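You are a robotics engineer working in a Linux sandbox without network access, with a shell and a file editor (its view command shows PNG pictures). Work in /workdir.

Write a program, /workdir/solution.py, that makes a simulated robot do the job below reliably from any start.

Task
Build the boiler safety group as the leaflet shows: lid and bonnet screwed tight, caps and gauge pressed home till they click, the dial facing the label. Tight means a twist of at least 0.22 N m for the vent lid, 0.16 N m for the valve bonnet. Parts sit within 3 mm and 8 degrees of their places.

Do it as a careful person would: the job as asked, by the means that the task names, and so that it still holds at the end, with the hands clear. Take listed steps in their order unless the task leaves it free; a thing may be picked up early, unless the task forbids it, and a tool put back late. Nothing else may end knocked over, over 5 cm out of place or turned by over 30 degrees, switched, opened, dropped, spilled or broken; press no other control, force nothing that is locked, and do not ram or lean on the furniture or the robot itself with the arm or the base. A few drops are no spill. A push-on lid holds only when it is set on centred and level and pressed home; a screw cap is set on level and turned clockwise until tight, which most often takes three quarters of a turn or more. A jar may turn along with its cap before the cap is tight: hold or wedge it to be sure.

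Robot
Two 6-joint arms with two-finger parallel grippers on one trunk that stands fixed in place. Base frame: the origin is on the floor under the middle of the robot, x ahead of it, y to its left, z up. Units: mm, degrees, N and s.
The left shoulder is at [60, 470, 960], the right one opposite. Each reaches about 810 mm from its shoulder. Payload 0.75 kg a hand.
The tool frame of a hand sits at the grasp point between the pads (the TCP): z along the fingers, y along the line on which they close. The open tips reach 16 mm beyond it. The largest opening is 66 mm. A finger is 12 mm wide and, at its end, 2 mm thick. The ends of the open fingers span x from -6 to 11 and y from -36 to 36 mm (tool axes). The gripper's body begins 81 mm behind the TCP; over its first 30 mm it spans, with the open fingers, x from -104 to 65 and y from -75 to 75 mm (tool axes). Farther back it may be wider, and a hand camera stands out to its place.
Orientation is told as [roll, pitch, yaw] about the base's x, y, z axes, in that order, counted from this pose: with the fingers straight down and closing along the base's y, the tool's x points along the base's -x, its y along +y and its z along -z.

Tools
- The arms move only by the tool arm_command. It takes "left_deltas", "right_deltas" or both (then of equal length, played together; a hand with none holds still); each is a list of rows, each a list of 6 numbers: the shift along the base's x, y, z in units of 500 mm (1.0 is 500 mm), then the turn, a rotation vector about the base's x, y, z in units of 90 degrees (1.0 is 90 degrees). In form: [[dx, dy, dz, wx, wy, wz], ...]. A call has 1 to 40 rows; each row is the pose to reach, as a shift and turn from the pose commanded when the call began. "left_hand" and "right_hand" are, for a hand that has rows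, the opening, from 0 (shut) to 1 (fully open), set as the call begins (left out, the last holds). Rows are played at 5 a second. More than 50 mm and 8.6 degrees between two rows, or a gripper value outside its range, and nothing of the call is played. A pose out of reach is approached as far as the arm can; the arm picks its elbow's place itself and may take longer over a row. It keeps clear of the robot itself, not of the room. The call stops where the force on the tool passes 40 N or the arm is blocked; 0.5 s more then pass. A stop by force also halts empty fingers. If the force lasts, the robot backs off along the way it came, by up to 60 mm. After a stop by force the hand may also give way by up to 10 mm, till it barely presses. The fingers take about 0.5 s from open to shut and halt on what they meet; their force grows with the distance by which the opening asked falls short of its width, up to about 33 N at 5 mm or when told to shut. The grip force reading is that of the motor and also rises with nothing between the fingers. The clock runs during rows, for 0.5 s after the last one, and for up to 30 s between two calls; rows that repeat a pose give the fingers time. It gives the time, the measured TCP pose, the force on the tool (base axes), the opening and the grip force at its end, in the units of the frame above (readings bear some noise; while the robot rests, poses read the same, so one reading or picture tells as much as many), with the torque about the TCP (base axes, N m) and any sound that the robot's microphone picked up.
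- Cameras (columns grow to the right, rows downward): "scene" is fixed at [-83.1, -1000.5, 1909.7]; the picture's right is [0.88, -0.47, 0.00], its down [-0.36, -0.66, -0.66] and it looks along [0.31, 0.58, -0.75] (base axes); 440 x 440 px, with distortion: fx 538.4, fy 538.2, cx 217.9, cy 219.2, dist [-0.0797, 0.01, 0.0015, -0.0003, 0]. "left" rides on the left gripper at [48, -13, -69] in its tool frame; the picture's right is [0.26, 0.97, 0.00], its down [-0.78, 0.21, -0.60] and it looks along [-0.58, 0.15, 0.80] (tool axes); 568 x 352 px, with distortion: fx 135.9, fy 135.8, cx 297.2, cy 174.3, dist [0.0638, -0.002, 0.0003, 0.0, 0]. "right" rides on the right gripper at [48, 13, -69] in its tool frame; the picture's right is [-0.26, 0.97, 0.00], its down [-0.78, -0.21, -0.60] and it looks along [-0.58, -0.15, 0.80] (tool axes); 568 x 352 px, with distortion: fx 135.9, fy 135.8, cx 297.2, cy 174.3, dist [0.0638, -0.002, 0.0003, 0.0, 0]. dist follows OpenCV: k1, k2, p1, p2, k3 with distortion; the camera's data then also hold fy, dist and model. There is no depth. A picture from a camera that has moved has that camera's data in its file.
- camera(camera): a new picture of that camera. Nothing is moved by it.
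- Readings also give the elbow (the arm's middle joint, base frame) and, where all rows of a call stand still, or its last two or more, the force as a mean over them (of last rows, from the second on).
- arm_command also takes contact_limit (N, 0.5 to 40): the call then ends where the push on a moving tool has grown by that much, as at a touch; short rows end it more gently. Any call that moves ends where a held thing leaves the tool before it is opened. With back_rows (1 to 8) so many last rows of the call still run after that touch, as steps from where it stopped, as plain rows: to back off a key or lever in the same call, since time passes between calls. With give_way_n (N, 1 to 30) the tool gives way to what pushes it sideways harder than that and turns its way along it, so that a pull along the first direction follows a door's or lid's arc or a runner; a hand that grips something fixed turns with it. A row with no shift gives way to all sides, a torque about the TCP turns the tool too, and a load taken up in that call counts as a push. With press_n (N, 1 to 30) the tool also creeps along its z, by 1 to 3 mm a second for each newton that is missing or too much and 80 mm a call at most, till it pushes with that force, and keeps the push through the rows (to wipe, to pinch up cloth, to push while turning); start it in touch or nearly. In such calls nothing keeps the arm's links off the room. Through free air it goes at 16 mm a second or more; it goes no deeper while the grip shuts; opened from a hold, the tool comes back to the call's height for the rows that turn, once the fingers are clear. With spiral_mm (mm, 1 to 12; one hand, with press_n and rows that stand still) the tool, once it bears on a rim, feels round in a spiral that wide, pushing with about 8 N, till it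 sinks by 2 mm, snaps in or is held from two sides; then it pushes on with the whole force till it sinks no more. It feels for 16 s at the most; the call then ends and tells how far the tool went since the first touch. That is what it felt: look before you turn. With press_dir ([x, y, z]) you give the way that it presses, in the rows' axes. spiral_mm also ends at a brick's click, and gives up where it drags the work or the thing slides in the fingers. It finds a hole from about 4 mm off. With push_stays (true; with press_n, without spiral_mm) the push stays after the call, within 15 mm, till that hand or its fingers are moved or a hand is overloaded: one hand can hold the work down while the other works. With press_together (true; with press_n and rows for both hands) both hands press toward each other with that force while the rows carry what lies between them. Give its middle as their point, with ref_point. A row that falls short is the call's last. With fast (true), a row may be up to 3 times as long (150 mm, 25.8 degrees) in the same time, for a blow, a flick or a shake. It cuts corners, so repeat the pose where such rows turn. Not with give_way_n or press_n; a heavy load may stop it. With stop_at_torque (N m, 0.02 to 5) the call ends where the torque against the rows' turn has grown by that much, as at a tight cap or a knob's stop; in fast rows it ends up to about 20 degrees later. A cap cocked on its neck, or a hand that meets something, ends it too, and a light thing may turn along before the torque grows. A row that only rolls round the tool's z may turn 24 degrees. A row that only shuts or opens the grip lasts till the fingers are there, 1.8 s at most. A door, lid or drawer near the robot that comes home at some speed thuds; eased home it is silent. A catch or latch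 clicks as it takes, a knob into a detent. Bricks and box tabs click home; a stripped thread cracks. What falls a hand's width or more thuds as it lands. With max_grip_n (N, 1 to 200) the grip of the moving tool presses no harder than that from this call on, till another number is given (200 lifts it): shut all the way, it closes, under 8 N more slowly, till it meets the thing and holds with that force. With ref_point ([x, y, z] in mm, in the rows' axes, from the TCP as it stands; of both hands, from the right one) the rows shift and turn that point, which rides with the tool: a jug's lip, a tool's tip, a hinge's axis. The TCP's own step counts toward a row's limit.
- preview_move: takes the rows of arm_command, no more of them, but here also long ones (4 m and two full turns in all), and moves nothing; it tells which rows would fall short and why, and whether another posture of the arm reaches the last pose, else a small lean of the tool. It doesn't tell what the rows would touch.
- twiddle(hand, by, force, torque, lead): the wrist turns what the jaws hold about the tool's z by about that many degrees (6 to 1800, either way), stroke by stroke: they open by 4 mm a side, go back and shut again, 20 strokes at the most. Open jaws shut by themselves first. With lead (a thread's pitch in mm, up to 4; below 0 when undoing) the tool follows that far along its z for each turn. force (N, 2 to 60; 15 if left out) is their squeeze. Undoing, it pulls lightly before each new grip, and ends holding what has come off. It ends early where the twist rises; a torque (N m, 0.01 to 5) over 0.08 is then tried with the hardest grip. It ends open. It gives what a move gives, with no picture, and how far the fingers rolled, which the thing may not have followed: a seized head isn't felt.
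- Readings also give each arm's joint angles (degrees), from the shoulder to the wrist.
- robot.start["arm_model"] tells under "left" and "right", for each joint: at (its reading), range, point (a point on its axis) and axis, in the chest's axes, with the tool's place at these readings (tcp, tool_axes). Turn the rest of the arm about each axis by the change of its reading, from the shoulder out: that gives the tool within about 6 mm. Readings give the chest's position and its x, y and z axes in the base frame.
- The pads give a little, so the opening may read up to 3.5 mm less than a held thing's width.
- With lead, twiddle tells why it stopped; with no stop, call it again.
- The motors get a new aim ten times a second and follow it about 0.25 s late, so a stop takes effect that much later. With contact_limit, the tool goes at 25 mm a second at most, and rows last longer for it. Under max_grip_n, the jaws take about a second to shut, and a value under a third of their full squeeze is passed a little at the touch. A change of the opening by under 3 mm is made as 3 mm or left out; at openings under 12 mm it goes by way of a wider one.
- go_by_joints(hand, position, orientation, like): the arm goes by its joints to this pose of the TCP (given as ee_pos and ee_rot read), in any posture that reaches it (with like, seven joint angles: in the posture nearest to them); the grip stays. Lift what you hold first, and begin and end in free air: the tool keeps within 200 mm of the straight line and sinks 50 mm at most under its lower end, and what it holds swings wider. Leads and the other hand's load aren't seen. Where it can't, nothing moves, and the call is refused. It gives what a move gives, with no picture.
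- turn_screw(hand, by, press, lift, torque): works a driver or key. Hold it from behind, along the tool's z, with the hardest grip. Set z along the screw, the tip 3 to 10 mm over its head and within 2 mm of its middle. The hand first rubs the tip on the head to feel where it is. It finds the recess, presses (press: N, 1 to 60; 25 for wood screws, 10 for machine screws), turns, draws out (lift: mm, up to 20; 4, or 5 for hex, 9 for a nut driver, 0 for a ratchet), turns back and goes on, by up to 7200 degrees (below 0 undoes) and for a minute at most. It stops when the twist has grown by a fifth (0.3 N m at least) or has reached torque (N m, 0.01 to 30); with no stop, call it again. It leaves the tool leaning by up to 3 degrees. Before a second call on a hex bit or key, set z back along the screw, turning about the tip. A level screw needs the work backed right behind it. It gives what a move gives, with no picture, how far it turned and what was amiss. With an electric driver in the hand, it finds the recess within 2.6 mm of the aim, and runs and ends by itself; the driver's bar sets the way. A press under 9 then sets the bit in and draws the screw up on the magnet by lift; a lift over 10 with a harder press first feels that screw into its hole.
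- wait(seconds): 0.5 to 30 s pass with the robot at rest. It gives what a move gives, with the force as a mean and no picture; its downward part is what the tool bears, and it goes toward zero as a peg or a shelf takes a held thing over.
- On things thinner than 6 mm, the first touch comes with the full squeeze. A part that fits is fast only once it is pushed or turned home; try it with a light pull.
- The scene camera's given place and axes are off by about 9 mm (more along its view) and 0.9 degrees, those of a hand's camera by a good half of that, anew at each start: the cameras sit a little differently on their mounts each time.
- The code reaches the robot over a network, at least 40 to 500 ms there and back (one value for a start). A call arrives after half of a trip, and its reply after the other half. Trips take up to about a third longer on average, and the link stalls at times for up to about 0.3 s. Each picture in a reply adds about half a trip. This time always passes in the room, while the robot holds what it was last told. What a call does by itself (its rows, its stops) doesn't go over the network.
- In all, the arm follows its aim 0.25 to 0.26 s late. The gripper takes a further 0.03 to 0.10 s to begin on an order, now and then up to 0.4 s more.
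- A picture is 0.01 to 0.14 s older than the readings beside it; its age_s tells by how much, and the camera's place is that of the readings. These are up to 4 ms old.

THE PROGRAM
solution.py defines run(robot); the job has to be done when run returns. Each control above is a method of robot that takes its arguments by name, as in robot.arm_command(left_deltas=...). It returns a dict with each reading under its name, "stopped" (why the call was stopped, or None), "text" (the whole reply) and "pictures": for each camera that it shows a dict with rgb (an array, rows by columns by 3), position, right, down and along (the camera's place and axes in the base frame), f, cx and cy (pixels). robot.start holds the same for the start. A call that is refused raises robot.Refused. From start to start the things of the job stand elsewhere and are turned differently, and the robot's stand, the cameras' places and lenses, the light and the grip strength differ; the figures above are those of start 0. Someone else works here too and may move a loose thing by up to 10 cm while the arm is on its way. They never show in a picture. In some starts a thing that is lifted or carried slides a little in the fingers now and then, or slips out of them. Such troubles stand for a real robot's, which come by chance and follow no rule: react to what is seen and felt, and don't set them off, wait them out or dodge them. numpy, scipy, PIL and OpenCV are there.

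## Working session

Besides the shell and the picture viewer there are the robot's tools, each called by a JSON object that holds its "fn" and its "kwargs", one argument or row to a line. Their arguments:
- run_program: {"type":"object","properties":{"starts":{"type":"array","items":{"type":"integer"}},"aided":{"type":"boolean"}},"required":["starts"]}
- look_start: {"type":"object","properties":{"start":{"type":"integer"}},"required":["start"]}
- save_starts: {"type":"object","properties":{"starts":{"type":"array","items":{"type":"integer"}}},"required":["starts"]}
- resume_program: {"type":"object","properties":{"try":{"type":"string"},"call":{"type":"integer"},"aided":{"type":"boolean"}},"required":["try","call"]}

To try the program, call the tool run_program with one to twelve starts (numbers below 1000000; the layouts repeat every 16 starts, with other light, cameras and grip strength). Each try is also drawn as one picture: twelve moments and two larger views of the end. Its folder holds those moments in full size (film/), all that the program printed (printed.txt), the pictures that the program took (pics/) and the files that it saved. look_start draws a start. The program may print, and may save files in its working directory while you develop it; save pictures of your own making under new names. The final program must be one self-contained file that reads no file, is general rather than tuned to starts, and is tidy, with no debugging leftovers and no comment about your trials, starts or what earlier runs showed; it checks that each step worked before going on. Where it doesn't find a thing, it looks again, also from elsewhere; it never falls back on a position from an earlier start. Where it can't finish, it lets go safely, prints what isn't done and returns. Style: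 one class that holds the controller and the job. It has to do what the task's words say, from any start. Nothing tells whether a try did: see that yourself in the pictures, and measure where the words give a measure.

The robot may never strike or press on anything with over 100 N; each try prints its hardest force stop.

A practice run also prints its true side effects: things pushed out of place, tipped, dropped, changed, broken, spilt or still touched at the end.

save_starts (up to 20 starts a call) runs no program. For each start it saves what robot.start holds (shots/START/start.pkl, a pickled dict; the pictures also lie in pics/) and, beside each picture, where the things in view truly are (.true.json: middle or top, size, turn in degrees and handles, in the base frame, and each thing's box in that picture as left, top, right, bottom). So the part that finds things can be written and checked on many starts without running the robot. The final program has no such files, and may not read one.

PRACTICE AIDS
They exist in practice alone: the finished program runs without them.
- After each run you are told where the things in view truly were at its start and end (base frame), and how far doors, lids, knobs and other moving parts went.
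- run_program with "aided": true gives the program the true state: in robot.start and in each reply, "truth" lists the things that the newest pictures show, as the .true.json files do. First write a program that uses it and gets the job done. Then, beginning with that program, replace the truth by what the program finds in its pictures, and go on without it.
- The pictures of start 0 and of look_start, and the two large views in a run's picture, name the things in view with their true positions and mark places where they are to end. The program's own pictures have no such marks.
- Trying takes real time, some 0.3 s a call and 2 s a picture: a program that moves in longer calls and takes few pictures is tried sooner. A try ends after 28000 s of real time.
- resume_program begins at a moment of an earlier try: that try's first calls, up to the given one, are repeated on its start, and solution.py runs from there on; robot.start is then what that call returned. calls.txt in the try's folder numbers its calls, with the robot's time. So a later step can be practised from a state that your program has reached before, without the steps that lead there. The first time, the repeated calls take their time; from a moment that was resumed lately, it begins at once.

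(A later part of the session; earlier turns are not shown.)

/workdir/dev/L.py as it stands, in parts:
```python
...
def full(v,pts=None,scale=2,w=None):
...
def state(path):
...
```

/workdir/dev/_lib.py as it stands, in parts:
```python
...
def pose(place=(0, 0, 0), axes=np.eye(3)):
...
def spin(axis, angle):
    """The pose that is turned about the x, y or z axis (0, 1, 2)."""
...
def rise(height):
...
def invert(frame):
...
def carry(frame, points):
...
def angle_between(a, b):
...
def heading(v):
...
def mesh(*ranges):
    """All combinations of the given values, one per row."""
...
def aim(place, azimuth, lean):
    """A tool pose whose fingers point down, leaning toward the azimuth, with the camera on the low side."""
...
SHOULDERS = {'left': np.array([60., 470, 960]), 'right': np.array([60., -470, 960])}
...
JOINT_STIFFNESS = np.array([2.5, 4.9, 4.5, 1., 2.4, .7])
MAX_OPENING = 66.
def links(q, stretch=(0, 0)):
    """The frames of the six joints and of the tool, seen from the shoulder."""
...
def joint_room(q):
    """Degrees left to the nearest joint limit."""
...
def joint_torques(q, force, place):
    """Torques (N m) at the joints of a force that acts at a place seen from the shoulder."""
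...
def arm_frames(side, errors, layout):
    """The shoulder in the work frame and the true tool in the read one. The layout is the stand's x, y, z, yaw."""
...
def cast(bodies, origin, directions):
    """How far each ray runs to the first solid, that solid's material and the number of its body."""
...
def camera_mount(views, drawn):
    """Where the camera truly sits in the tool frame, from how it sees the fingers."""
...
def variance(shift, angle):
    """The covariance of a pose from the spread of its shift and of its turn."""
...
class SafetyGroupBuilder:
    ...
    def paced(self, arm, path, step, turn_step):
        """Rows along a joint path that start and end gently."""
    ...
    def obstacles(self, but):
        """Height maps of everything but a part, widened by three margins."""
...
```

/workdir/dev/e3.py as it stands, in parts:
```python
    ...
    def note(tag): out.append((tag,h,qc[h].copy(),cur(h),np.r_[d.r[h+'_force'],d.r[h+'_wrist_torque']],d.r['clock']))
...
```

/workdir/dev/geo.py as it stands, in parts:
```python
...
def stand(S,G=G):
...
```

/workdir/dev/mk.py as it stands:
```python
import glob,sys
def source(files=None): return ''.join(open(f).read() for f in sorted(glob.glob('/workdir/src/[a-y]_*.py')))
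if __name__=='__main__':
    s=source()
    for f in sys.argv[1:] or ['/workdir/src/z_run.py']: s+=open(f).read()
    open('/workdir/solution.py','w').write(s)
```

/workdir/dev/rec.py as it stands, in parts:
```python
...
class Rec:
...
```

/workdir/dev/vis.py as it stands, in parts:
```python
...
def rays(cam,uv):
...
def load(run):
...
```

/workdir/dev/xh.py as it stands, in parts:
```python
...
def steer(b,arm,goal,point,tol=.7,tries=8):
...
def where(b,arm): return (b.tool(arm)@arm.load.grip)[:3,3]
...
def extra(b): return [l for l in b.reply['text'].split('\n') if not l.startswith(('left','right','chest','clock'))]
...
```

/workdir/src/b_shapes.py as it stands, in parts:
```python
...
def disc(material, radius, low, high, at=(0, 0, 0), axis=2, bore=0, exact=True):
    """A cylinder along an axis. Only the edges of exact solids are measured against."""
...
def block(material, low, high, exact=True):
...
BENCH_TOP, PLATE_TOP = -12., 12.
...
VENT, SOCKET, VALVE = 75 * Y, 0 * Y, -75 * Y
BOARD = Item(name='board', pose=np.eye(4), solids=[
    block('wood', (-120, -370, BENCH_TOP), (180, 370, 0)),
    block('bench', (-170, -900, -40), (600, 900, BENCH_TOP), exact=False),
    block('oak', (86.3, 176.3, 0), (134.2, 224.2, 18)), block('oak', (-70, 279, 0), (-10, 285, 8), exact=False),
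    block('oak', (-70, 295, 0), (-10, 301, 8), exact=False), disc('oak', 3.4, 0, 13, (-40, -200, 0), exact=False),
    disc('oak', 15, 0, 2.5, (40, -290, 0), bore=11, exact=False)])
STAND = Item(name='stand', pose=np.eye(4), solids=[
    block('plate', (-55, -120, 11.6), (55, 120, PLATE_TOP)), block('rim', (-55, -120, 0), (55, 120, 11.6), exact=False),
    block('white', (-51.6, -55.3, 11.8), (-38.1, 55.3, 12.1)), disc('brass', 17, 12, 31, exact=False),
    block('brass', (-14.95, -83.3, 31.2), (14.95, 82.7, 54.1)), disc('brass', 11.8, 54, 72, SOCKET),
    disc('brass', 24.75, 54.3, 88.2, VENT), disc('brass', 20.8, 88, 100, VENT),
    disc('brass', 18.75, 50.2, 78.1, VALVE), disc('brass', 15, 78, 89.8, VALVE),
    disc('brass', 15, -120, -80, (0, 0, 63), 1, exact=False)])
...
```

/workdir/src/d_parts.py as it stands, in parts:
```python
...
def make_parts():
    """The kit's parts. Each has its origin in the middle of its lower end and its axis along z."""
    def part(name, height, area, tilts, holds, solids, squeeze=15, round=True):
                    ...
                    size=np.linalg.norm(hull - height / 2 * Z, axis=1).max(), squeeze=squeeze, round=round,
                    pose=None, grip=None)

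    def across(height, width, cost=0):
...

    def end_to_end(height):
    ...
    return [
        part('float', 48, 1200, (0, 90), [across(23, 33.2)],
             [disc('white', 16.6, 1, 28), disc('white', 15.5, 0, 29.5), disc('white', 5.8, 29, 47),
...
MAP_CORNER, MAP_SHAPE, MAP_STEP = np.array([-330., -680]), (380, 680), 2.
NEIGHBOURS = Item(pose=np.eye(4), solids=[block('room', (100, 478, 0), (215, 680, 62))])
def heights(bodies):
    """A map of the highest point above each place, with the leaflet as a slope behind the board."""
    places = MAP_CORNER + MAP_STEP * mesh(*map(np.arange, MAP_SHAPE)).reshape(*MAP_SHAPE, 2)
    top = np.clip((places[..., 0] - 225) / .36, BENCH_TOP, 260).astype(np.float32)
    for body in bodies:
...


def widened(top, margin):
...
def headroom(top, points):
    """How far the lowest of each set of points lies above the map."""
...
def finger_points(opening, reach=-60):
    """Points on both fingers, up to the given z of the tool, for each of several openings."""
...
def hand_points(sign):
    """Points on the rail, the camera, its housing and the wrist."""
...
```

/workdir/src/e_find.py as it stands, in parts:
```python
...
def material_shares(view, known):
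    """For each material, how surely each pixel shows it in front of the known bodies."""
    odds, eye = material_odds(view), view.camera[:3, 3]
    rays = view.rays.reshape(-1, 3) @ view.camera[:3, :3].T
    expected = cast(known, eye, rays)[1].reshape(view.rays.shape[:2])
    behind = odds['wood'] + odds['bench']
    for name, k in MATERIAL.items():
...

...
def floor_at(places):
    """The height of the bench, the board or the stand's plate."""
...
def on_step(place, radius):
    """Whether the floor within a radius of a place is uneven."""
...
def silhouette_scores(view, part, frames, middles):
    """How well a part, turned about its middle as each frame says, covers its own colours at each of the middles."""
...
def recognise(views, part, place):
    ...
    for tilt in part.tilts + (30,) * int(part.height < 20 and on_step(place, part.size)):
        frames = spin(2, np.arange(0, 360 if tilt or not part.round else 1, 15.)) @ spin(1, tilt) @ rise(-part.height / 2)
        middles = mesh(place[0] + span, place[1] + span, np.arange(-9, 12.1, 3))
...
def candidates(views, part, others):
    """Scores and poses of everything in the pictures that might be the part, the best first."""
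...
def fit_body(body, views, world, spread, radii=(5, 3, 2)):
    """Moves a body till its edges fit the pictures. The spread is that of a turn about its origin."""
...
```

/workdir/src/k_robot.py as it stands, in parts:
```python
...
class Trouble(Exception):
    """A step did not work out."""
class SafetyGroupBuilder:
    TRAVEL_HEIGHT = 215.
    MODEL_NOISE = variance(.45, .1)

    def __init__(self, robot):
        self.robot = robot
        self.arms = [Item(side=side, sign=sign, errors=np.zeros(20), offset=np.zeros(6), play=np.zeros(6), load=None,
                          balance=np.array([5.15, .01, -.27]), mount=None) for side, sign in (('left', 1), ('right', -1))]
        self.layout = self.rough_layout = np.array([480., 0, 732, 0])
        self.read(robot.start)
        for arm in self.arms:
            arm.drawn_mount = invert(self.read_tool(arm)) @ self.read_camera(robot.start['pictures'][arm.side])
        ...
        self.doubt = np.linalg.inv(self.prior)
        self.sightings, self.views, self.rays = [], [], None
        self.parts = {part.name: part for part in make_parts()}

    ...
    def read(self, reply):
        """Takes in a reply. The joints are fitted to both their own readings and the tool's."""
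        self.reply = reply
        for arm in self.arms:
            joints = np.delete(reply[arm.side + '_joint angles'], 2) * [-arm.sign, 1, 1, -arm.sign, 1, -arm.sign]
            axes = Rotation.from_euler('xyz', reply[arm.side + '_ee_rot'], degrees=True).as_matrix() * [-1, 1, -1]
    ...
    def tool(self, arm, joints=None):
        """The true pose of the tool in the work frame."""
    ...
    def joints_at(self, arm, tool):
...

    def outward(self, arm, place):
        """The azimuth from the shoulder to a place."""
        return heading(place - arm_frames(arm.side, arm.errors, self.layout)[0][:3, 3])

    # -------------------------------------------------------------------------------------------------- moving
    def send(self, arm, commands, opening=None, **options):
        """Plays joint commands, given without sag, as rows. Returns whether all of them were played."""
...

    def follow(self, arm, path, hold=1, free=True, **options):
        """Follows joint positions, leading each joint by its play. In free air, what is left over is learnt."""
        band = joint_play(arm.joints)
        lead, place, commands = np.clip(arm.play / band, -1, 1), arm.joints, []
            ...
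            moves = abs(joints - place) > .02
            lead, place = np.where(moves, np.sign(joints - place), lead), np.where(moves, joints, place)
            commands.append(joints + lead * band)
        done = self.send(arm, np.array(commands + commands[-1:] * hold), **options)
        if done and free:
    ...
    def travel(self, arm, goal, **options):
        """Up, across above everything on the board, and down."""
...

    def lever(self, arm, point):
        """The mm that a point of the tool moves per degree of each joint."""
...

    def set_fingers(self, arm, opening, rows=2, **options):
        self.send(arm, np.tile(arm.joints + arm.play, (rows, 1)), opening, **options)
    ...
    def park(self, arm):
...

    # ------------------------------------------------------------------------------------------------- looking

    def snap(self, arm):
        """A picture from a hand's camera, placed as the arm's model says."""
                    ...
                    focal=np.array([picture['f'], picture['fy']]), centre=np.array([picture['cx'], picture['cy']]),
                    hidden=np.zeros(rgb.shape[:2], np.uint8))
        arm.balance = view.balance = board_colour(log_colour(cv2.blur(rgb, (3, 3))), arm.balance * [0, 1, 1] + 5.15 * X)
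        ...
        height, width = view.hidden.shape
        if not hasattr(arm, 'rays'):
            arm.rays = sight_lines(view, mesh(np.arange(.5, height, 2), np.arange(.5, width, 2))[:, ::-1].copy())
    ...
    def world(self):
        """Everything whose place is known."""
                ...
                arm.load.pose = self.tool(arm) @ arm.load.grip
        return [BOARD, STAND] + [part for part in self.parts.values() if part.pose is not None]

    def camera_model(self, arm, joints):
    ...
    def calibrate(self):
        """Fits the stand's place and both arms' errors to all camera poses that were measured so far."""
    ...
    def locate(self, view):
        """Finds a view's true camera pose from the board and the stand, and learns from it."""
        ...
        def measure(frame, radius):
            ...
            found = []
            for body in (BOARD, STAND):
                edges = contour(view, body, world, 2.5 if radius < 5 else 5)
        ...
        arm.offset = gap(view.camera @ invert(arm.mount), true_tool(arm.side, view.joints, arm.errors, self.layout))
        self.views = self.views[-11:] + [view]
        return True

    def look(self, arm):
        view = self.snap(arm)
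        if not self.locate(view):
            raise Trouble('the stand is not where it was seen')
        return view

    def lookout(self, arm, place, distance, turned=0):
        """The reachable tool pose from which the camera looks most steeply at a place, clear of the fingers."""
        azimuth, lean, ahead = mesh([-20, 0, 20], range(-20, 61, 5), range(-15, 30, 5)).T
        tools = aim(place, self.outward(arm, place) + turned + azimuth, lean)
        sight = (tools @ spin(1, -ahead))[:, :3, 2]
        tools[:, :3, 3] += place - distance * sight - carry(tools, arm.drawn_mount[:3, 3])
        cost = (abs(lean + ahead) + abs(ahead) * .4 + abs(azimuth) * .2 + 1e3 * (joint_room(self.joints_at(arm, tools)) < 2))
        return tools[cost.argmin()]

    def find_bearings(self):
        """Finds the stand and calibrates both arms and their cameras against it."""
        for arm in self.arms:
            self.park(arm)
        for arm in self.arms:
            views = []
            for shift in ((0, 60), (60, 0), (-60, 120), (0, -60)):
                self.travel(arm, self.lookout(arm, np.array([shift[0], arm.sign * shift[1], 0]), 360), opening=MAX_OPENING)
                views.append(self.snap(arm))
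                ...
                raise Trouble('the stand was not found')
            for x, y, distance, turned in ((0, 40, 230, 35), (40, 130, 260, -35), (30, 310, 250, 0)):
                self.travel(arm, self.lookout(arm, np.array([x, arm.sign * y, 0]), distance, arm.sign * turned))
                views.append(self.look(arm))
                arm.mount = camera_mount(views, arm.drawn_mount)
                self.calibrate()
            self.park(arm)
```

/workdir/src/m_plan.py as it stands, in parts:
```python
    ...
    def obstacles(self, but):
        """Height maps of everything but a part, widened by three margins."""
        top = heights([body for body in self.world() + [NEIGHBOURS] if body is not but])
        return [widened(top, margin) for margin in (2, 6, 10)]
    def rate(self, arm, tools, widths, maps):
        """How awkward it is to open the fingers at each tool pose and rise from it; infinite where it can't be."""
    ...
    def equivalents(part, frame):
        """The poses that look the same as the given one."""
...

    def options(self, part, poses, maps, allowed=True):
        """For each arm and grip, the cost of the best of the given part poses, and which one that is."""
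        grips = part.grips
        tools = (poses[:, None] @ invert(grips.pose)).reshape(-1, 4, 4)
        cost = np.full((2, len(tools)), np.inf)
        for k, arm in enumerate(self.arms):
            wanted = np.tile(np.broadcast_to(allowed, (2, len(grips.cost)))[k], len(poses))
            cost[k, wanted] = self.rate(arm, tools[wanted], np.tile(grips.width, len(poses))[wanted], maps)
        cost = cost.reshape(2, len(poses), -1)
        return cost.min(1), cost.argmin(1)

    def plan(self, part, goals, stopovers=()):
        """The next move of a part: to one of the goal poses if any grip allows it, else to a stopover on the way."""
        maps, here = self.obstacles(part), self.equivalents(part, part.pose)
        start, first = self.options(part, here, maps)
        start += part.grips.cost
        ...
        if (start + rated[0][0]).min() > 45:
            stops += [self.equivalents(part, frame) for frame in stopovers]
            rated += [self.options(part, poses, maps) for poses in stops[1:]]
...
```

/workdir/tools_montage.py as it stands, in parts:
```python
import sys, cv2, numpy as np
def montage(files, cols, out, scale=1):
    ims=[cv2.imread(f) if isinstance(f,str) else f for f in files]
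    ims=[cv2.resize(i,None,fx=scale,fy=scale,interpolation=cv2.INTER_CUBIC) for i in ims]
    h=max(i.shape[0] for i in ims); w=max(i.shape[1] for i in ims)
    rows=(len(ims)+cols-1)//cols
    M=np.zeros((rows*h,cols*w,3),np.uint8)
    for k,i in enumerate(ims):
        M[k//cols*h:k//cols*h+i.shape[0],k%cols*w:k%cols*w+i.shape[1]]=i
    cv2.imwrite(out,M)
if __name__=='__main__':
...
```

View /workdir/v/a.png

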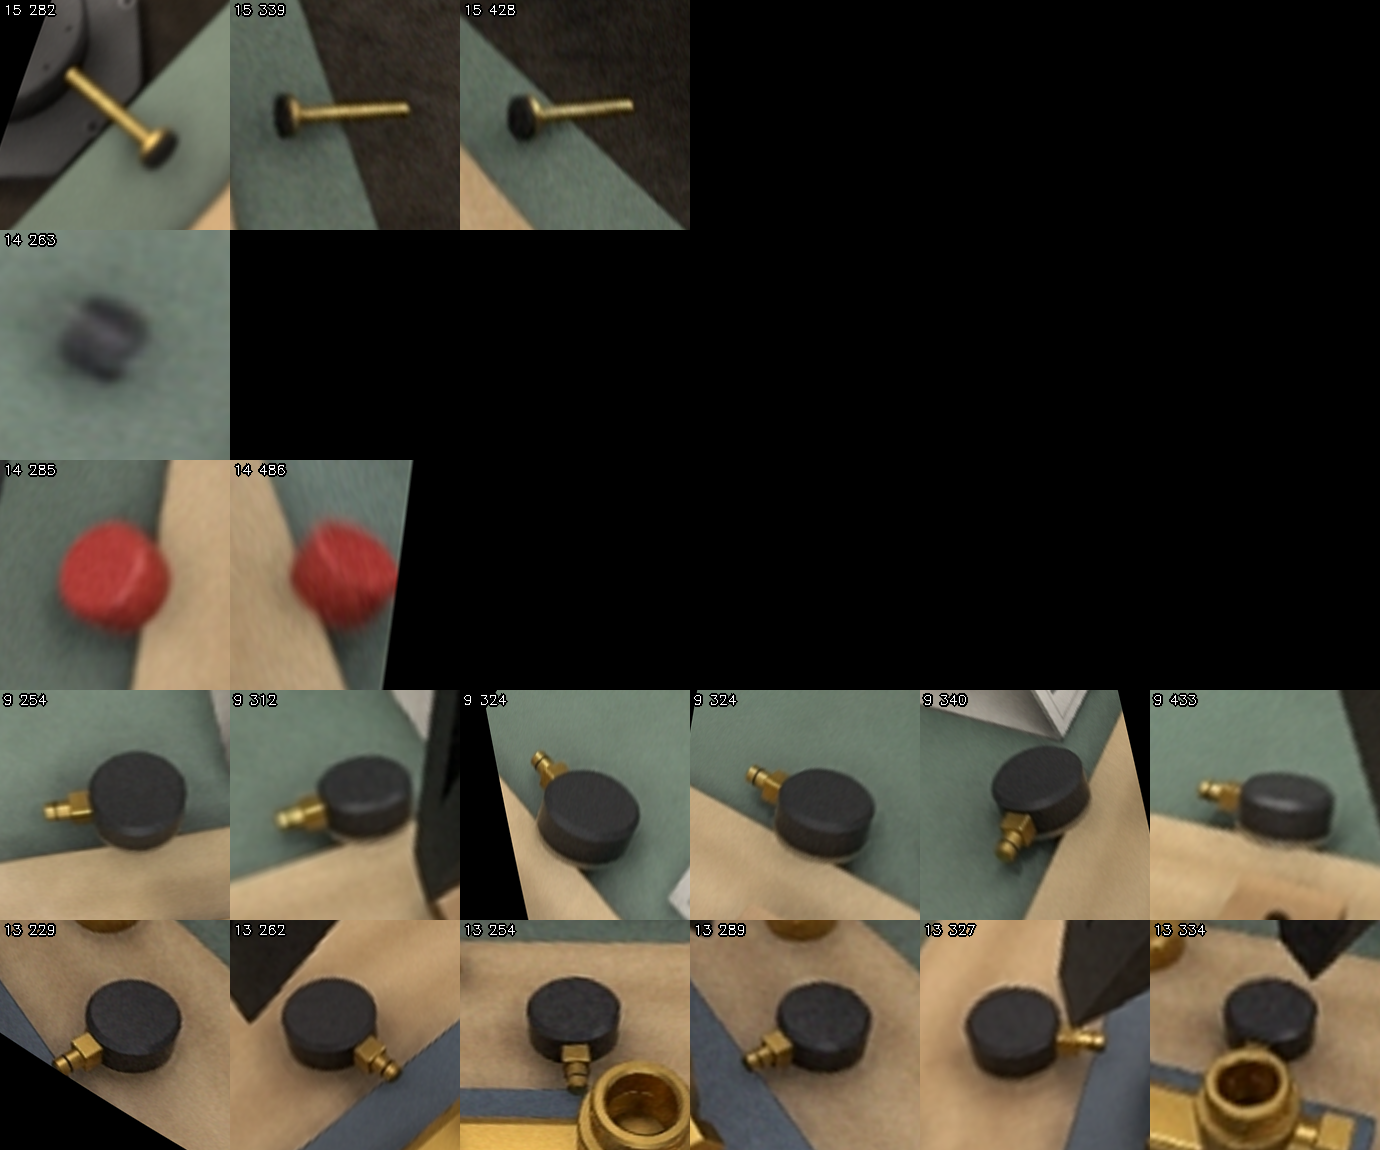

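```bash
cd /workdir/runs; for r in 012 014 016 018; do echo "== $r"; awk '/^def run/{p=1} p' ${r}_start11/solution.py | cut -c1-330; done; tail -n 14 016_start11/printed.txt | cut -c1-220
```

```text
== 012
def run(robot):
    r=Rec(robot); b=load_state(SafetyGroupBuilder,r,'/workdir/runs/011_start11/s0.pkl'); b.read(robot.start); b.parts={p.name:p for p in make_parts()}; truth_all(b)
    L,m=pick(b,'float',VENT+88*Z); over(b,L,m,105); pt=L.load.grip[:3,3]
    for off in ((0,4),(0,2.5),(-2.5,0),(0,0)):
        P=VENT+[*off,100.5]; s=steer(b,L,goal_for(b,L,P+3*Z),pt); print('off',off,s)
        for z in (0,-3,-6):
            b.slide(L,goal_for(b,L,P+z*Z),step=3); print('    ',z,where(b,L)-VENT,L.force)
        inhand(b,L,'pushed')
        if off!=(0,0): b.slide(L,goal_for(b,L,P+6*Z),step=4)
    release(b,L,33); save_state(b,'s1')
    L,m=pick(b,'fibre washer',VENT+91*Z); over(b,L,m,105); pt=L.load.grip[:3,3]
    P=VENT+100.5*Z; print(steer(b,L,goal_for(b,L,P+3*Z),pt))
    for z in (0,-3,-6,-9):
        b.slide(L,goal_for(b,L,P+z*Z),step=3); print('    ',z,where(b,L)-VENT,L.force)
    inhand(b,L,'pushed'); release(b,L,50); save_state(b,'s2')
== 014
def run(robot):
    r=Rec(robot); b=load_state(SafetyGroupBuilder,r,'/workdir/runs/013_start11/s3.pkl'); b.read(robot.start); r.n=175
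    name='vent lid'; part=b.parts[name]; L=b.arms[0]; L.play=np.zeros(6)
    for i in range(6):
        P=np.r_[VENT[:2],tplace(b,name)[2]]; part.pose=pose(P); arm,lean,a0,a1=arcs(b,part,P,50.2,13)
        g=aim(P+13*Z,a1,lean)@pose((-2.4,0,-6))
        b.slide(arm,g,step=10); steer(b,arm,g,np.array([2.4,0,6]),1.5,3); b.set_fingers(arm,0,rows=4,max_grip_n=(10,10,10,10,15,200)[i])
        for j in range(3):
            s=twist(b,arm,P,(a0-a1)/3,.5); t=r.truth[name]
            print(i,arm.opening,b.reply['left_finger_force'],'%.1f'%s[1],arm.force.round(),b.reply['left_wrist_torque'],t['yaw'],t['foot_top_z'][0]-732,r.truth['safety group stand']['yaw'],[l for l in b.reply['text'].split('\n') if not l.startswith(('left','right','chest','clock'))])
        b.set_fingers(arm,64,rows=2); twist(b,arm,P,a1-a0,-3)
        if i==3: save_state(b,'s4')
    b.slide(arm,rise(40)@b.tool(arm)); b.look(arm); print(tr(b,name))
== 016
def run(robot):
    r=Rec(robot); b=load_state(SafetyGroupBuilder,r,'/workdir/runs/013_start11/s3.pkl'); b.read(robot.start)
    name='vent lid'; part=b.parts[name]; P=VENT+95*Z; part.pose=pose(P); arm,lean,a0,a1=arcs(b,part,P,50.2,13); pt=np.array([2.4,0,6]); tight=0
    b.travel(arm,aim(P+40*Z,a1,lean)@pose(-pt),opening=64)
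    for i in range(16):
        P=carry(truth_stand(b),VENT+tplace(b,name)[2]*Z); g=aim(P+13*Z,a1,lean)@pose(-pt)
        b.slide(arm,g,step=10); steer(b,arm,g,pt,1.5,2); F=(15,8,12,20,200)[tight]; b.set_fingers(arm,0,rows=4,max_grip_n=F)
        s=stroke(b,arm,P,13,lean,a1,a0,-1,free=False,stop_at_torque=.25 if tight<2 else 3); t=r.truth[name]
        print(i,F,arm.opening,b.reply['left_finger_force'],s,arm.force.round(),b.reply['left_wrist_torque'][2],t['yaw'],truth_stand(b)[:2,3],r.truth['safety group stand']['yaw'],extra(b))
        b.set_fingers(arm,64,rows=2); a=heading(b.tool(arm)[:3,2]); a=a1-(a1-a)%360 if (a1-a)%360<300 else a1
        stroke(b,arm,P,13,lean,a,a1,3,rate=8)
        if not s[0] or tight: tight+=1
        if tight==1: save_state(b,'s4')
        if tight==5: break
    b.slide(arm,rise(40)@b.tool(arm)); b.look(arm); print(tr(b,name))
== 018
def run(robot):
    r=Rec(robot); b=load_state(SafetyGroupBuilder,r,'/workdir/runs/016_start11/s4.pkl'); b.read(robot.start); r.n=226; b.arms[0].play*=0
    STAND.pose=truth_stand(b); b.parts['vent lid'].pose=STAND.pose@pose(VENT+91*Z); b.look(b.arms[0]); print(STAND.pose[:2,3]); print(fit_part(b,STAND,b.views[-1:],variance([2,2,.01],[.01,.01,1])).pose[:2,3])
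    b.parts['vent lid'].pose=STAND.pose@pose(VENT+91*Z)
    for n in ('float','fibre washer'): b.parts[n].pose=pose(gap(STAND.pose@pose(VENT),pose(VENT))[:3])@b.parts[n].pose
    name='vent cap'; P=carry(STAND.pose,VENT+123*Z); L,m=pick(b,name,P-8*Z); over(b,L,m,128); pt=L.load.grip[:3,3]
    print(steer(b,L,goal_for(b,L,P+3*Z),pt,tries=4)); down(b,L,P,(0,-3,-6,-9),name); inhand(b,L,'pushed'); save_state(b,'s5')
    for F in (8,14,20,28):
        press(b,L,F); print(F,where(b,L)-P,L.force,tr(b,name),extra(b))
    inhand(b,L,'pressed'); release(b,L,16); save_state(b,'s6')
2 15 48.2 12.5 (True, np.float64(-124.6)) [-3. -0.  1.] 0.15 -115.0 [-1.  0.] -90.0 []
3 15 48.2 14.2 (True, np.float64(-124.6)) [-4. -0. -0.] 0.14 124.0 [-1.  0.] -90.0 []
4 15 48.2 14.2 (True, np.float64(-125.2)) [-6.  2. -1.] 0.11 3.0 [-1.  0.] -90.0 []
5 15 48.2 13.4 (True, np.float64(-124.9)) [-5.  1.  0.] 0.17 -116.0 [-1.  0.] -90.0 []
6 15 48.2 13.5 (True, np.float64(-125.1)) [-3. -1. -1.] 0.13 124.0 [-1.  1.] -90.0 []
7 15 48.2 14.6 (True, np.float64(-123.6)) [-1. -2.  1.] 0.13 6.0 [-1.  1.] -90.0 []
8 15 48.2 15.3 (True, np.float64(-123.8)) [-7.  1.  1.] 0.31 -112.0 [-1.  1.] -90.0 []
9 15 46.3 14.8 (False, np.float64(-31.1)) [1. 0. 0.] -0.08 -113.0 [-3.  3.] -89.0 ['stopped in row 7 (left hand): the torque grew by the amount asked; the commanded pose is now the measured one']
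STATE s4 call 193 t 383.6
10 8 48.9 6.8 (False, np.float64(-51.5)) [ 2. -2.  1.] -0.07 -113.0 [-3.  3.] -89.0 ['stopped in row 10 (left hand): the torque grew by the amount asked; the commanded pose is now the measured one']
11 12 48.0 12.9 (True, np.float64(-125.4)) [-4. -2. -2.] 0.18 -114.0 [-5.  5.] -88.0 []
12 20 42.6 17.1 (True, np.float64(-125.4)) [-12.  -0.   3.] 0.34 -114.0 [-12.  10.] -85.0 []
13 200 42.7 29.2 (True, np.float64(-125.3)) [-8. -2.  2.] 0.44 -114.0 [-18.  15.] -83.0 []
[ -9.  75. 107.] yaw -114.0 tilt 0 91.0 stand [554.0, 36.0] -83.0
```

```bash
cd /workdir/src; python - <<'E'
s=open('k_robot.py').read()
a=s.index('    def lever('); b=s.index('    def set_fingers')
s=s[:a]+'''    def steer(self, arm, goal, point, tolerance, tries=4):
        """Trims a point of the tool toward its place in the goal pose. The joints stick, so it takes a few tries."""
        for _ in range(tries):
            miss = carry(goal, point) - carry(self.tool(arm), point)
            if np.hypot(*miss[:2]) < tolerance and abs(miss[2]) < 2 * tolerance:
                break
            miss[2] *= abs(miss[2]) > 1.2 * tolerance
            self.follow(arm, self.joints_at(arm, pose(miss) @ self.tool(arm))[None], share=.75)

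'''+s[b:]
s=s.replace('''    def follow(self, arm, path, hold=1, free=True, **options):
        """Follows joint positions, leading each joint by its play. In free air, what is left over is learnt."""
''','''    def follow(self, arm, path, hold=1, free=True, share=1, push=0, **options):
        """Follows joint positions, leading each joint by a share of its play and by what it yields under a push
        downward. In free air, what is left over is learnt."""
''')
s=s.replace('''np.where(moves, np.sign(joints - place), lead), np.where(moves, joints, place)
            commands.append(joints + lead * band)
''','''np.where(moves, share * np.sign(joints - place), lead), np.where(moves, joints, place)
            commands.append(joints + lead * band)
        commands = np.array(commands + commands[-1:] * hold)
        if push:
            yielding = joint_torques(commands, -push * Z, links(commands)[-1][:, :3, 3]) / JOINT_STIFFNESS
            commands += yielding * np.minimum(np.arange(1, len(commands) + 1) / 3, 1)[:, None]
''').replace("self.send(arm, np.array(commands + commands[-1:] * hold), **options)","self.send(arm, commands, **options)")
s=s.replace('''        self.reply = reply
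''','''        self.reply = reply
        self.clicks += 'snap' in reply['text']
''')
s=s.replace('''        self.read(robot.start)
''','''        self.clicks = 0
        self.read(robot.start)
''')
s=s.replace("self.sightings, self.views, self.rays = [], [], None\n","self.sightings, self.views = [], []\n        self.stand, self.stand_pushed = Item(**vars(STAND)), False\n")
s=s.replace("balance=np.array([5.15, .01, -.27]), mount=None) for side, sign in (('left', 1), ('right', -1))]","balance=np.array([5.15, .01, -.27]), mount=None, rays=None)\n                     for side, sign in (('left', 1), ('right', -1))]")
s=s.replace("if not hasattr(arm, 'rays'):","if arm.rays is None:")
s=s.replace("hidden=np.zeros(rgb.shape[:2], np.uint8))","hidden=np.zeros(rgb.shape[:2], np.uint8), shares=None)")
s=s.replace('''        return [BOARD, STAND] + [part for part in self.parts.values() if part.pose is not None]
''','''        for part in self.fitted():
            part.pose = self.stand.pose @ part.seat
        return [BOARD, self.stand] + [part for part in self.parts.values() if part.pose is not None]

    def fitted(self):
        return [part for part in self.parts.values() if part.seat is not None]
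''')
s=s.replace("for body in (BOARD, STAND):","for body in (BOARD, self.stand):")
s=s.replace("        self.views = self.views[-11:] + [view]\n","        self.views = self.views[-23:] + [view]\n")
s=s.replace('''        view = self.snap(arm)
        if not self.locate(view):
''','''        view = self.snap(arm)
        if self.stand_pushed:
            fit_body(self.stand, [view], self.world(), variance([4, 4, .01], [.01, .01, 2]), (12, 8, 5, 3, 2))
            self.stand_pushed = False
        if not self.locate(view):
''')
a=s.index('    def lookout('); b=s.index('    def find_bearings')
s=s[:a]+'''    def lookout(self, arm, place, distance, turned=0):
        """The free and reachable tool pose from which the camera looks most steeply at a place, past the fingers."""
        azimuth, lean, ahead, back = mesh([-40, -20, 0, 20, 40], range(-20, 61, 5), range(-15, 30, 5), [0, 40, 80]).T
        tools = aim(place, self.outward(arm, place) + turned + azimuth, lean)
        sight = (tools @ spin(1, -ahead))[:, :3, 2]
        tools[:, :3, 3] += place - (distance + back[:, None]) * sight - carry(tools, arm.drawn_mount[:3, 3])
        points = carry(tools, np.vstack([finger_points(MAX_OPENING)[::3], hand_points(arm.sign)]))
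        blocked = headroom(widened(heights(self.world() + [NEIGHBOURS]), 24), points) < 25
        cost = abs(lean + ahead) + abs(ahead) * .4 + abs(azimuth) * .3 + back * .4
        return tools[np.argmin(cost + 1e3 * blocked + 500 * (joint_room(self.joints_at(arm, tools)) < 2))]

    def look_at(self, arm, place, distance, turned=0):
        self.make_way(arm)
        self.travel(arm, self.lookout(arm, np.asarray(place, float), distance, turned), opening=MAX_OPENING)
        return self.look(arm)

'''+s[b:]
s=s.replace('''    # ------------------------------------------------------------------------------------------------- looking
''','''    def make_way(self, arm):
        self.park(self.arms[arm is self.arms[0]])

    # ------------------------------------------------------------------------------------------------- looking
''')
s=s.replace('''            for x, y, distance, turned in ((0, 40, 230, 35), (40, 130, 260, -35), (30, 310, 250, 0)):
                self.travel(arm, self.lookout(arm, np.array([x, arm.sign * y, 0]), distance, arm.sign * turned))
                views.append(self.look(arm))
                arm.mount = camera_mount(views, arm.drawn_mount)
                self.calibrate()
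            self.park(arm)
''','''            for x, y, distance, turned in ((0, 40, 230, 35), (40, 130, 260, -35), (30, 310, 250, 0)):
                views.append(self.look_at(arm, (x, arm.sign * y, 0), distance, arm.sign * turned))
                arm.mount = camera_mount(views, arm.drawn_mount)
                self.calibrate()
            for x, y in self.SURVEY_PLACES:
                self.look_at(arm, (x, arm.sign * y, 0), 260)
            self.park(arm)
''').replace('"""Finds the stand and calibrates both arms and their cameras against it."""','"""Finds the stand, calibrates both arms and their cameras against it and looks over the bench."""')
s=s.replace("    MODEL_NOISE = variance(.45, .1)\n","    MODEL_NOISE = variance(.45, .1)\n    SURVEY_PLACES = ((120, 450), (150, 250), (130, 60), (-120, 120), (-120, 400))\n")
open('k_robot.py','w').write(s)

s=open('e_find.py').read()
s=s.replace('''    rays = view.rays.reshape(-1, 3) @ view.camera[:3, :3].T
    expected = cast(known, eye, rays)[1].reshape(view.rays.shape[:2])
''','''    expected = cast(known, eye, view.arm.rays @ view.camera[:3, :3].T)[1].reshape(len(view.rgb) // 2, -1)
''').replace("else 1, 15.))","else 1, 10.))")
open('e_find.py','w').write(s)

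s=open('d_parts.py').read()
s=s.replace("pose=None, grip=None)","pose=None, grip=None, seat=None)")
s=s.replace("[across(23, 33.2)]","[across(23, 33.2), across(41, 11.6, 1)]")
s=s.replace("top = np.clip((places[..., 0] - 225) / .36, BENCH_TOP, 260).astype(np.float32)","top = np.clip((places[..., 0] - 225) / .36, -60, 260).astype(np.float32)")
open('d_parts.py','w').write(s)
s=open('b_shapes.py').read()
s=s.replace("disc('brass', 11.8, 54, 72, SOCKET)","disc('brass', 11.8, 54, 72, SOCKET, bore=5.2)")
s=s.replace("disc('brass', 24.75, 54.3, 88.2, VENT), disc('brass', 20.8, 88, 100, VENT),","disc('brass', 24.75, 54.3, 88.2, VENT, bore=17.5), disc('brass', 20.8, 88, 100, VENT, bore=17.5),")
s=s.replace("disc('brass', 18.75, 50.2, 78.1, VALVE), disc('brass', 15, 78, 89.8, VALVE),","disc('brass', 18.75, 50.2, 78.1, VALVE, bore=11.3), disc('brass', 15, 78, 89.8, VALVE, bore=11.3),")
s=s.replace("block('bench', (-170, -900, -40)","block('bench', (-166, -900, -40)")
open('b_shapes.py','w').write(s)
E
cat > l_find.py <<'E'

    # ------------------------------------------------------------------------------------------- finding parts

    def others(self, part):
        return [body for body in self.world()[1:] if body is not part]

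    def coloured(self, views):
        for view in views:
            if view.shares is None:
                view.shares = material_shares(view, self.world()[:2] + self.fitted())
        return views

    def nearest_arm(self, place):
        return min(self.arms, key=lambda arm: np.linalg.norm(place - arm_frames(arm.side, arm.errors, self.layout)[0][:3, 3]))

    def spot(self, part, views, mistakes=()):
        """Takes the best match in the pictures as a part's rough pose, but none that has proved wrong."""
        for score, frame in candidates(self.coloured(views), part, self.others(part)):
            part.pose = frame
            if score > .25 and all(np.linalg.norm(middle_of(part) - place) > 20 for place in mistakes):
                return True
        part.pose = None
        return False

    def survey(self):
        """Finds each part roughly, the distinct ones first, so that they are not taken for the others."""
        for name in ('fibre washer', 'valve cap', 'vent lid', 'pressure gauge', 'valve bonnet', 'float',
                     'valve spindle', 'spring', 'spring collar', 'vent cap'):
            self.spot(self.parts[name], self.views)

    def search(self, part, near, mistakes):
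        """Looks over the bench for a part, starting from the given place."""
        places = mesh([-110, 20, 140], [-430, -290, -150, 0, 150, 290, 430], [0])
        for turned in (0, 50):
            for place in sorted(places, key=lambda place: np.linalg.norm(place - near)):
                arm = self.nearest_arm(place)
                if self.spot(part, [self.look_at(arm, place, 250, turned * arm.sign)], mistakes):
                    return
        raise Trouble(f'the {part.name} is nowhere to be seen')

    def refine(self, part, views):
        """Fits a resting part to the pictures and tells how well it matches them."""
        uneven = on_step(middle_of(part), part.size) or abs(lowest_of(part) - floor_at(middle_of(part))) > 2
        spread = variance(3, 7) if uneven else variance([2.5, 2.5, .3], [.7, .7, 5])
        fit_body(part, views, self.world(), spread, (4, 3, 2, 2))
        frame = pose(-middle_of(part)) @ part.pose
        middles = middle_of(part) + mesh([-.5, .5], [-.5, .5], [0])
        return np.mean([silhouette_scores(view, part, frame[None], middles).max() for view in self.coloured(views)])

    def find(self, part):
        """Measures a loose part's pose from close by, from two sides."""
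        mistakes, place = [], 0 * Z
        for _ in range(6):
            if part.pose is None:
                self.search(part, place, mistakes)
            place = middle_of(part)
            views = [self.look_at(self.nearest_arm(place), place, 150, turned) for turned in (-35, 35)]
            found = [(self.refine(part, views) + .02, part.pose)]
            for _, part.pose in candidates(views, part, self.others(part))[:2]:
                found.append((self.refine(part, views), part.pose))
            score, part.pose = max(found, key=lambda pair: pair[0])
            self.note('find', part, [round(s, 2) for s, _ in found], views=views)
            if score > .45 and np.linalg.norm(middle_of(part) - place) < 30:
                return
            mistakes.append(place)
            self.spot(part, views[-1:], mistakes)
        raise Trouble(f'the {part.name} could not be made out')
E
cat >> e_find.py <<'E'
def middle_of(part):
    return carry(part.pose, part.height / 2 * Z)


def lowest_of(part):
    return carry(part.pose, part.hull)[:, 2].min()


E
python - <<'E'
s=open('/workdir/src/m_plan.py').read()
s='\n'+s.lstrip('\n')
s=s.replace("top = heights([body for body in self.world() + [NEIGHBOURS] if body is not but])","top = heights([BOARD, NEIGHBOURS] + self.others(but))")
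s=s.replace('''    def options(self, part, poses, maps, allowed=True):
        """For each arm and grip, the cost of the best of the given part poses, and which one that is."""
        grips = part.grips
        tools = (poses[:, None] @ invert(grips.pose)).reshape(-1, 4, 4)
        cost = np.full((2, len(tools)), np.inf)
        for k, arm in enumerate(self.arms):
            wanted = np.tile(np.broadcast_to(allowed, (2, len(grips.cost)))[k], len(poses))
            cost[k, wanted] = self.rate(arm, tools[wanted], np.tile(grips.width, len(poses))[wanted], maps)
        cost = cost.reshape(2, len(poses), -1)
        return cost.min(1), cost.argmin(1)
''','''    def options(self, grips, poses, maps):
        """For each arm and grip, the cost of the best of the given part poses, and which one that is. The lower
        a pose, the better."""
        tools = (poses[:, None] @ invert(grips.pose)).reshape(-1, 4, 4)
        cost = np.array([self.rate(arm, tools, np.tile(grips.width, len(poses)), maps) for arm in self.arms])
        cost = cost.reshape(2, len(poses), -1) + .25 * (poses[:, 2, 3:] - poses[:, 2, 3].min())
        return cost.min(1), cost.argmin(1)

    def stopovers(self, part):
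        """Poses in which a part can be left for a new grip: on free patches of the board, or in its socket."""
        top = heights([BOARD] + self.others(part))
        room = cv2.distanceTransform(np.uint8(abs(top) < .1), cv2.DIST_L2, 3) * MAP_STEP
        frames, yaws = [], np.arange(0, 360, 30.)
        for arm in self.arms:
            places = mesh(np.arange(-80, 100, 10), arm.sign * np.arange(150, 340, 10), [0])
            free = room[tuple(((places[:, :2] - MAP_CORNER) / MAP_STEP).astype(int).T)]
            reach = np.linalg.norm(places - self.shoulder(arm), axis=1)
            place = places[np.argmax(np.minimum(free, part.size + 40) - .1 * abs(reach - 480))]
            for tilt in {0, part.tilts[-1]} if part.round else (-90,):
                turned = spin(2, yaws[:None if tilt else 1]) @ spin(1, tilt) @ rise(-part.height / 2)
                frames += list(pose(place - carry(turned[0], part.hull)[:, 2].min() * Z) @ turned)
        return frames + ([] if part.round else list(self.stand.pose @ pose(SOCKET + 64 * Z) @ spin(2, yaws)))
''')
s=s.replace("def plan(self, part, goals, stopovers=()):","def plan(self, part, goals):").replace("for frame in stopovers]","for frame in self.stopovers(part)]").replace("self.options(part, ","self.options(part.grips, ")
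open('/workdir/src/m_plan.py','w').write(s)
s=open('/workdir/src/k_robot.py').read()
s=s.replace('''    def outward(self, arm, place):
        """The azimuth from the shoulder to a place."""
        return heading(place - arm_frames(arm.side, arm.errors, self.layout)[0][:3, 3])
''','''    def shoulder(self, arm):
        return arm_frames(arm.side, arm.errors, self.layout)[0][:3, 3]

    def outward(self, arm, place):
        """The azimuth from the shoulder to a place."""
        return heading(place - self.shoulder(arm))
''')
open('/workdir/src/k_robot.py','w').write(s)
s=open('/workdir/src/l_find.py').read()
s=s.replace("arm_frames(arm.side, arm.errors, self.layout)[0][:3, 3]","self.shoulder(arm)")
open('/workdir/src/l_find.py','w').write(s)
E
cd ../dev; cat > t.py <<'E'
from L import *
for s in (0,5,8,9,10,13,14,15):
    b=state(f'022_start{s}/s1'); b.stand=Item(**vars(STAND)); b.parts={p.name:p for p in make_parts()}
    for v in b.views: v.shares=None
    b.survey(); out=[]
    for n,G in (('float',pose(VENT+np.outer([64,70,78,88],Z))),('valve spindle',pose(VALVE+np.outer([66,72],Z))),('valve bonnet',pose(VALVE+np.outer([88],Z))),('pressure gauge',pose(np.outer([60],Z)))):
        p=b.parts[n]; t=time.time()
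        try:
            m=b.plan(p,np.concatenate([b.equivalents(p,g) for g in G])); A=m.start@invert(m.grip); B=m.end@invert(m.grip)
            out.append(f"{n[-6:]} {m.arm.side[0]} w{m.width:.0f} c{m.cost:.0f} lean {angle_between(A[:3,2],-Z):.0f}>{angle_between(B[:3,2],-Z):.0f} {'z%.0f'%m.end[2,3] if m.final else m.end[:3,3].round()} {time.time()-t:.1f}s")
        except Trouble as e: out.append(n+' NONE')
    print(s,' | '.join(out),flush=True)
E
python t.py
```

```text
0 float l w12 c5 lean 15>15 z70 1.0s | pindle r w6 c0 lean 10>10 z66 0.4s | bonnet r w35 c15 lean 48>45 z88 0.2s |  gauge r w50 c84 lean 45>45 [ -50. -244.   12.] 1.0s
5 float l w12 c5 lean 10>10 z78 1.1s | pindle r w6 c0 lean 20>20 z66 0.3s | bonnet r w35 c18 lean 38>55 z88 0.3s | pressure gauge NONE
8 float l w12 c13 lean 35>55 z70 1.0s | pindle l w6 c0 lean 15>15 z66 0.4s | valve bonnet NONE |  gauge l w50 c0 lean 15>15 z60 0.1s
9 float l w12 c4 lean 0>0 z70 1.1s | pindle r w6 c0 lean 20>20 z66 0.4s | bonnet r w35 c13 lean 38>55 z88 0.2s | pressure gauge NONE
10 float l w12 c4 lean 0>0 z70 1.0s | pindle l w6 c1 lean 25>25 z66 0.2s | valve bonnet NONE |  gauge l w50 c110 lean 45>45 [-42. 182.  12.] 0.9s
13 float l w12 c14 lean 40>50 z70 0.7s | pindle r w6 c3 lean 30>30 z66 0.2s | bonnet r w52 c64 lean 30>30 [  66. -200.   19.] 2.1s | pressure gauge NONE
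14 float l w12 c20 lean 36>55 z70 0.9s | pindle l w6 c1 lean 25>25 z66 0.3s | valve bonnet NONE | pressure gauge NONE
15 float l w12 c6 lean 25>25 z70 0.6s | pindle r w6 c0 lean 15>15 z66 0.3s | bonnet r w35 c22 lean 39>55 z88 0.2s | pressure gauge NONE
```

```bash
cd /workdir/dev; cat > t0.py <<'E'
from L import *
B={}
for s in (0,1,4,5,8,9,10,13,14,15):
    b=state(f'022_start{s}/s1'); b.stand=Item(**vars(STAND)); b.parts={p.name:p for p in make_parts()}
    for v in b.views: v.shares=None
    b.survey(); B[s]={n:p.pose for n,p in b.parts.items()}
pickle.dump(B,open('surv.pkl','wb'))
E
python t0.py; cat >> L.py <<'E'
def surveyed(s):
    b=state(f'022_start{s}/s1'); b.stand=Item(**vars(STAND)); b.parts={p.name:p for p in make_parts()}; b.views=[]
    for n,f in pickle.load(open('/workdir/dev/surv.pkl','rb'))[s].items(): b.parts[n].pose=f
    return b
E
cat > t.py <<'E'
from L import *
for s in (0,1,4,5,8,9,10,13,14,15):
    b=surveyed(s)
    for n in ('valve bonnet','pressure gauge'):
        p=b.parts[n]; maps=b.obstacles(p); c,f=b.options(p.grips,b.equivalents(p,p.pose),maps); ok=np.isfinite(c)
        S=b.stopovers(p); C=np.array([b.options(p.grips,b.equivalents(p,g),maps)[0] for g in S])
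        print(s,n[-6:],b.layout[:2].round(),'mid',middle_of(p).round(),'low %.1f'%lowest_of(p),'axis %.0f'%heading(p.pose[:3,2]),'xz %.1f'%p.pose[2,0],'ok',ok.sum(1),'min',c.min(1),'stops',''.join('x' if np.isfinite(k+c).any() else '.' if np.isfinite(k).any() else '0' for k in C))
E
python t.py
```

```text
0 bonnet [475. -24.] mid [ 149. -168.   18.] low 0.0 axis 160 xz -1.0 ok [  0 490] min [ inf 2.61] stops .............xxxxxxxxxxxxx
0  gauge [475. -24.] mid [165. -66.  12.] low 0.0 axis -0 xz 1.0 ok [ 0 10] min [  inf 10.55] stops .............xxxx..xxx..............
1 bonnet [520. -32.] mid [ 137. -103.   18.] low 0.0 axis -80 xz -1.0 ok [0 0] min [inf inf] stops ..........................
1  gauge [520. -32.] mid [154. 177.  12.] low 0.0 axis 30 xz 1.0 ok [9 0] min [10.45   inf] stops ....xx.xx...........................
4 bonnet [478.  22.] mid [ 162. -124.   21.] low 3.0 axis -170 xz -1.0 ok [ 0 35] min [ inf 5.63] stops .............xxxxxxxxxxxxx
4  gauge [478.  22.] mid [105.  54.  12.] low 0.0 axis 160 xz 1.0 ok [0 0] min [inf inf] stops ....................................
5 bonnet [479.  21.] mid [  90. -504.    6.] low -12.0 axis 160 xz -1.0 ok [  0 588] min [ inf 0.04] stops .............xxxxxxxxxxxxx
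5  gauge [479.  21.] mid [161.  32.  12.] low 0.0 axis -10 xz 1.0 ok [0 0] min [inf inf] stops ....................................
8 bonnet [472. 119.] mid [ 215. -332.    6.] low -12.0 axis -70 xz -1.0 ok [0 0] min [inf inf] stops ..........................
8  gauge [472. 119.] mid [111. 165.  36.] low 0.0 axis 0 xz 0.0 ok [262   0] min [0.01  inf] stops ........................xxxxxxxxxxxx
9 bonnet [428.  70.] mid [ 112. -195.   18.] low 0.0 axis -80 xz -1.0 ok [  0 510] min [inf 1.2] stops .............xxxxxxxxxxxxx
9  gauge [428.  70.] mid [201. 240.   3.] low -9.0 axis -90 xz 1.0 ok [0 0] min [inf inf] stops ....................................
10 bonnet [525. 121.] mid [169. -19.  18.] low 0.0 axis 180 xz -1.0 ok [0 0] min [inf inf] stops ..........................
10  gauge [525. 121.] mid [166.  60.  12.] low 0.0 axis -20 xz 1.0 ok [11  0] min [10.59   inf] stops ...xxx.x............................
13 bonnet [525.  72.] mid [ 149. -269.   18.] low 0.0 axis 110 xz -1.0 ok [  0 432] min [inf  5.] stops ..............x..xxxx.xx.x
13  gauge [525.  72.] mid [ 88. -53.  15.] low 3.0 axis -0 xz 1.0 ok [0 0] min [inf inf] stops ....................................
14 bonnet [475.  67.] mid [138. -82.  18.] low 0.0 axis 80 xz -1.0 ok [0 0] min [inf inf] stops ..........................
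14  gauge [475.  67.] mid [100. 153.   9.] low -3.0 axis 0 xz -1.0 ok [0 0] min [inf inf] stops ....................................
15 bonnet [530. -36.] mid [ 132. -162.   18.] low 0.0 axis 150 xz -1.0 ok [  0 448] min [ inf 4.18] stops .............xxxxxxxxxxxxx
15  gauge [530. -36.] mid [146. 161.  12.] low 0.0 axis -120 xz 1.0 ok [0 0] min [inf inf] stops ....................................
```

```bash
cd /workdir/dev; cat > t.py <<'E'
from L import *
st=pickle.load(open('/workdir/shots/3/start.pkl','rb'))
for k,j in st['arm_model']['left'].items(): print(k,j) if k!='joints' else [print(x) for x in j]
for s in range(16):
    T={}
    for f in glob.glob(f'/workdir/shots/{s}/pics/*.true.json'):
        d=json.load(open(f)); d=d if isinstance(d,list) else d.get('things',d)
        for t in d: T[t['name']]=t
    print(s,' | '.join(f"{n[-6:]} "+'%.0f'%min(np.hypot(*(np.array(t['centre'])-S)[:2]) for S in SHOULDERS.values()) for n,t in sorted(T.items()) if n in('valve bonnet','pressure gauge','vent lid','safety group stand')))
E
python t.py
```

```text
at [40.17, 6.22, 0.0, 94.11, -0.04, 80.43, 40.03]
range [[-175.0, 175.0], [-104.0, 70.0], [0.0, 0.0], [2.0, 178.0], [-175.0, 175.0], [-105.0, 126.0], [-175.0, 175.0]]
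point [[60.0, 470.0, -48.0], [60.0, 470.0, 0.0], [60.0, 470.0, 0.0], [130.1, 410.8, 291.8], [280.4, 283.9, 255.9], [355.6, 220.4, 238.0], [354.6, 221.4, 133.2]]
axis [[0.0, 0.0, -1.0], [0.6451, 0.7641, 0.0], [0.0, 0.0, 0.0], [0.6451, 0.7641, 0.0], [-0.7517, 0.6346, 0.1793], [0.6452, 0.764, 0.0007], [0.0098, -0.0091, 0.9999]]
slides [False, False, False, False, False, False, False]
tcp [353.7, 222.3, 38.3]
tool_axes [[-1.0, 0.0018, 0.009], [0.0019, 1.0, 0.0091], [-0.009, 0.0091, -0.9999]]
0  gauge 688 |  stand 603 | bonnet 624 | nt lid 541
1  gauge 695 |  stand 639 | bonnet 690 | nt lid 656
2  gauge 561 |  stand 541 | bonnet 681 | nt lid 528
3  gauge 508 |  stand 540 | bonnet 649 | nt lid 605
4  gauge 651 |  stand 611 | bonnet 683 | nt lid 523
5  gauge 708 |  stand 611 | bonnet 501 | nt lid 633
6  gauge 678 |  stand 605 | bonnet 726 | nt lid 609
7  gauge 690 |  stand 639 | bonnet 680 | nt lid 709
8  gauge 556 |  stand 541 | bonnet 678 | nt lid 513
9  gauge 586 |  stand 540 | bonnet 587 | nt lid 490
10  gauge 694 |  stand 580 | bonnet 731 | nt lid 645
11  gauge 708 |  stand 682 | bonnet 698 | nt lid 643
12  gauge 701 |  stand 682 | bonnet 715 | nt lid 638
13  gauge 713 |  stand 612 | bonnet 669 | nt lid 706
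14  gauge 570 |  stand 575 | bonnet 718 | nt lid 545
15  gauge 697 |  stand 639 | bonnet 657 | nt lid 639
```

```bash
cd /workdir/dev; cat > x3.py <<'E'

def run(robot):
    r=Rec(robot); b=SafetyGroupBuilder(r); arm=b.arms[1]; b.park(arm)
    def go(q):
        q=np.array(q,float); path=b.paced(arm,q[None],30,7); ok=b.follow(arm,path,free=False); print(q,'->',arm.joints.round(1),ok,extra(b))
    for q in ([0,50,40,0,30,0],[0,64,35,0,20,0],[0,66,35,0,20,0],[0,68,35,0,20,0],[0,69.5,35,0,20,0],[0,72,35,0,20,0],[0,64,35,0,10,0],[0,64,35,0,4,0],[0,64,35,0,-3,0],[0,64,35,0,6,0],[0,64,35,40,6,-40],[0,64,35,80,6,-80],[0,64,35,80,15,-80],[0,64,35,0,15,0],[0,64,26,0,25,0],[0,64,22,0,25,0],[0,50,40,0,30,0]): go(q)
E
python mk.py rec.py xh.py x3.py
```

```text
(no output)
```

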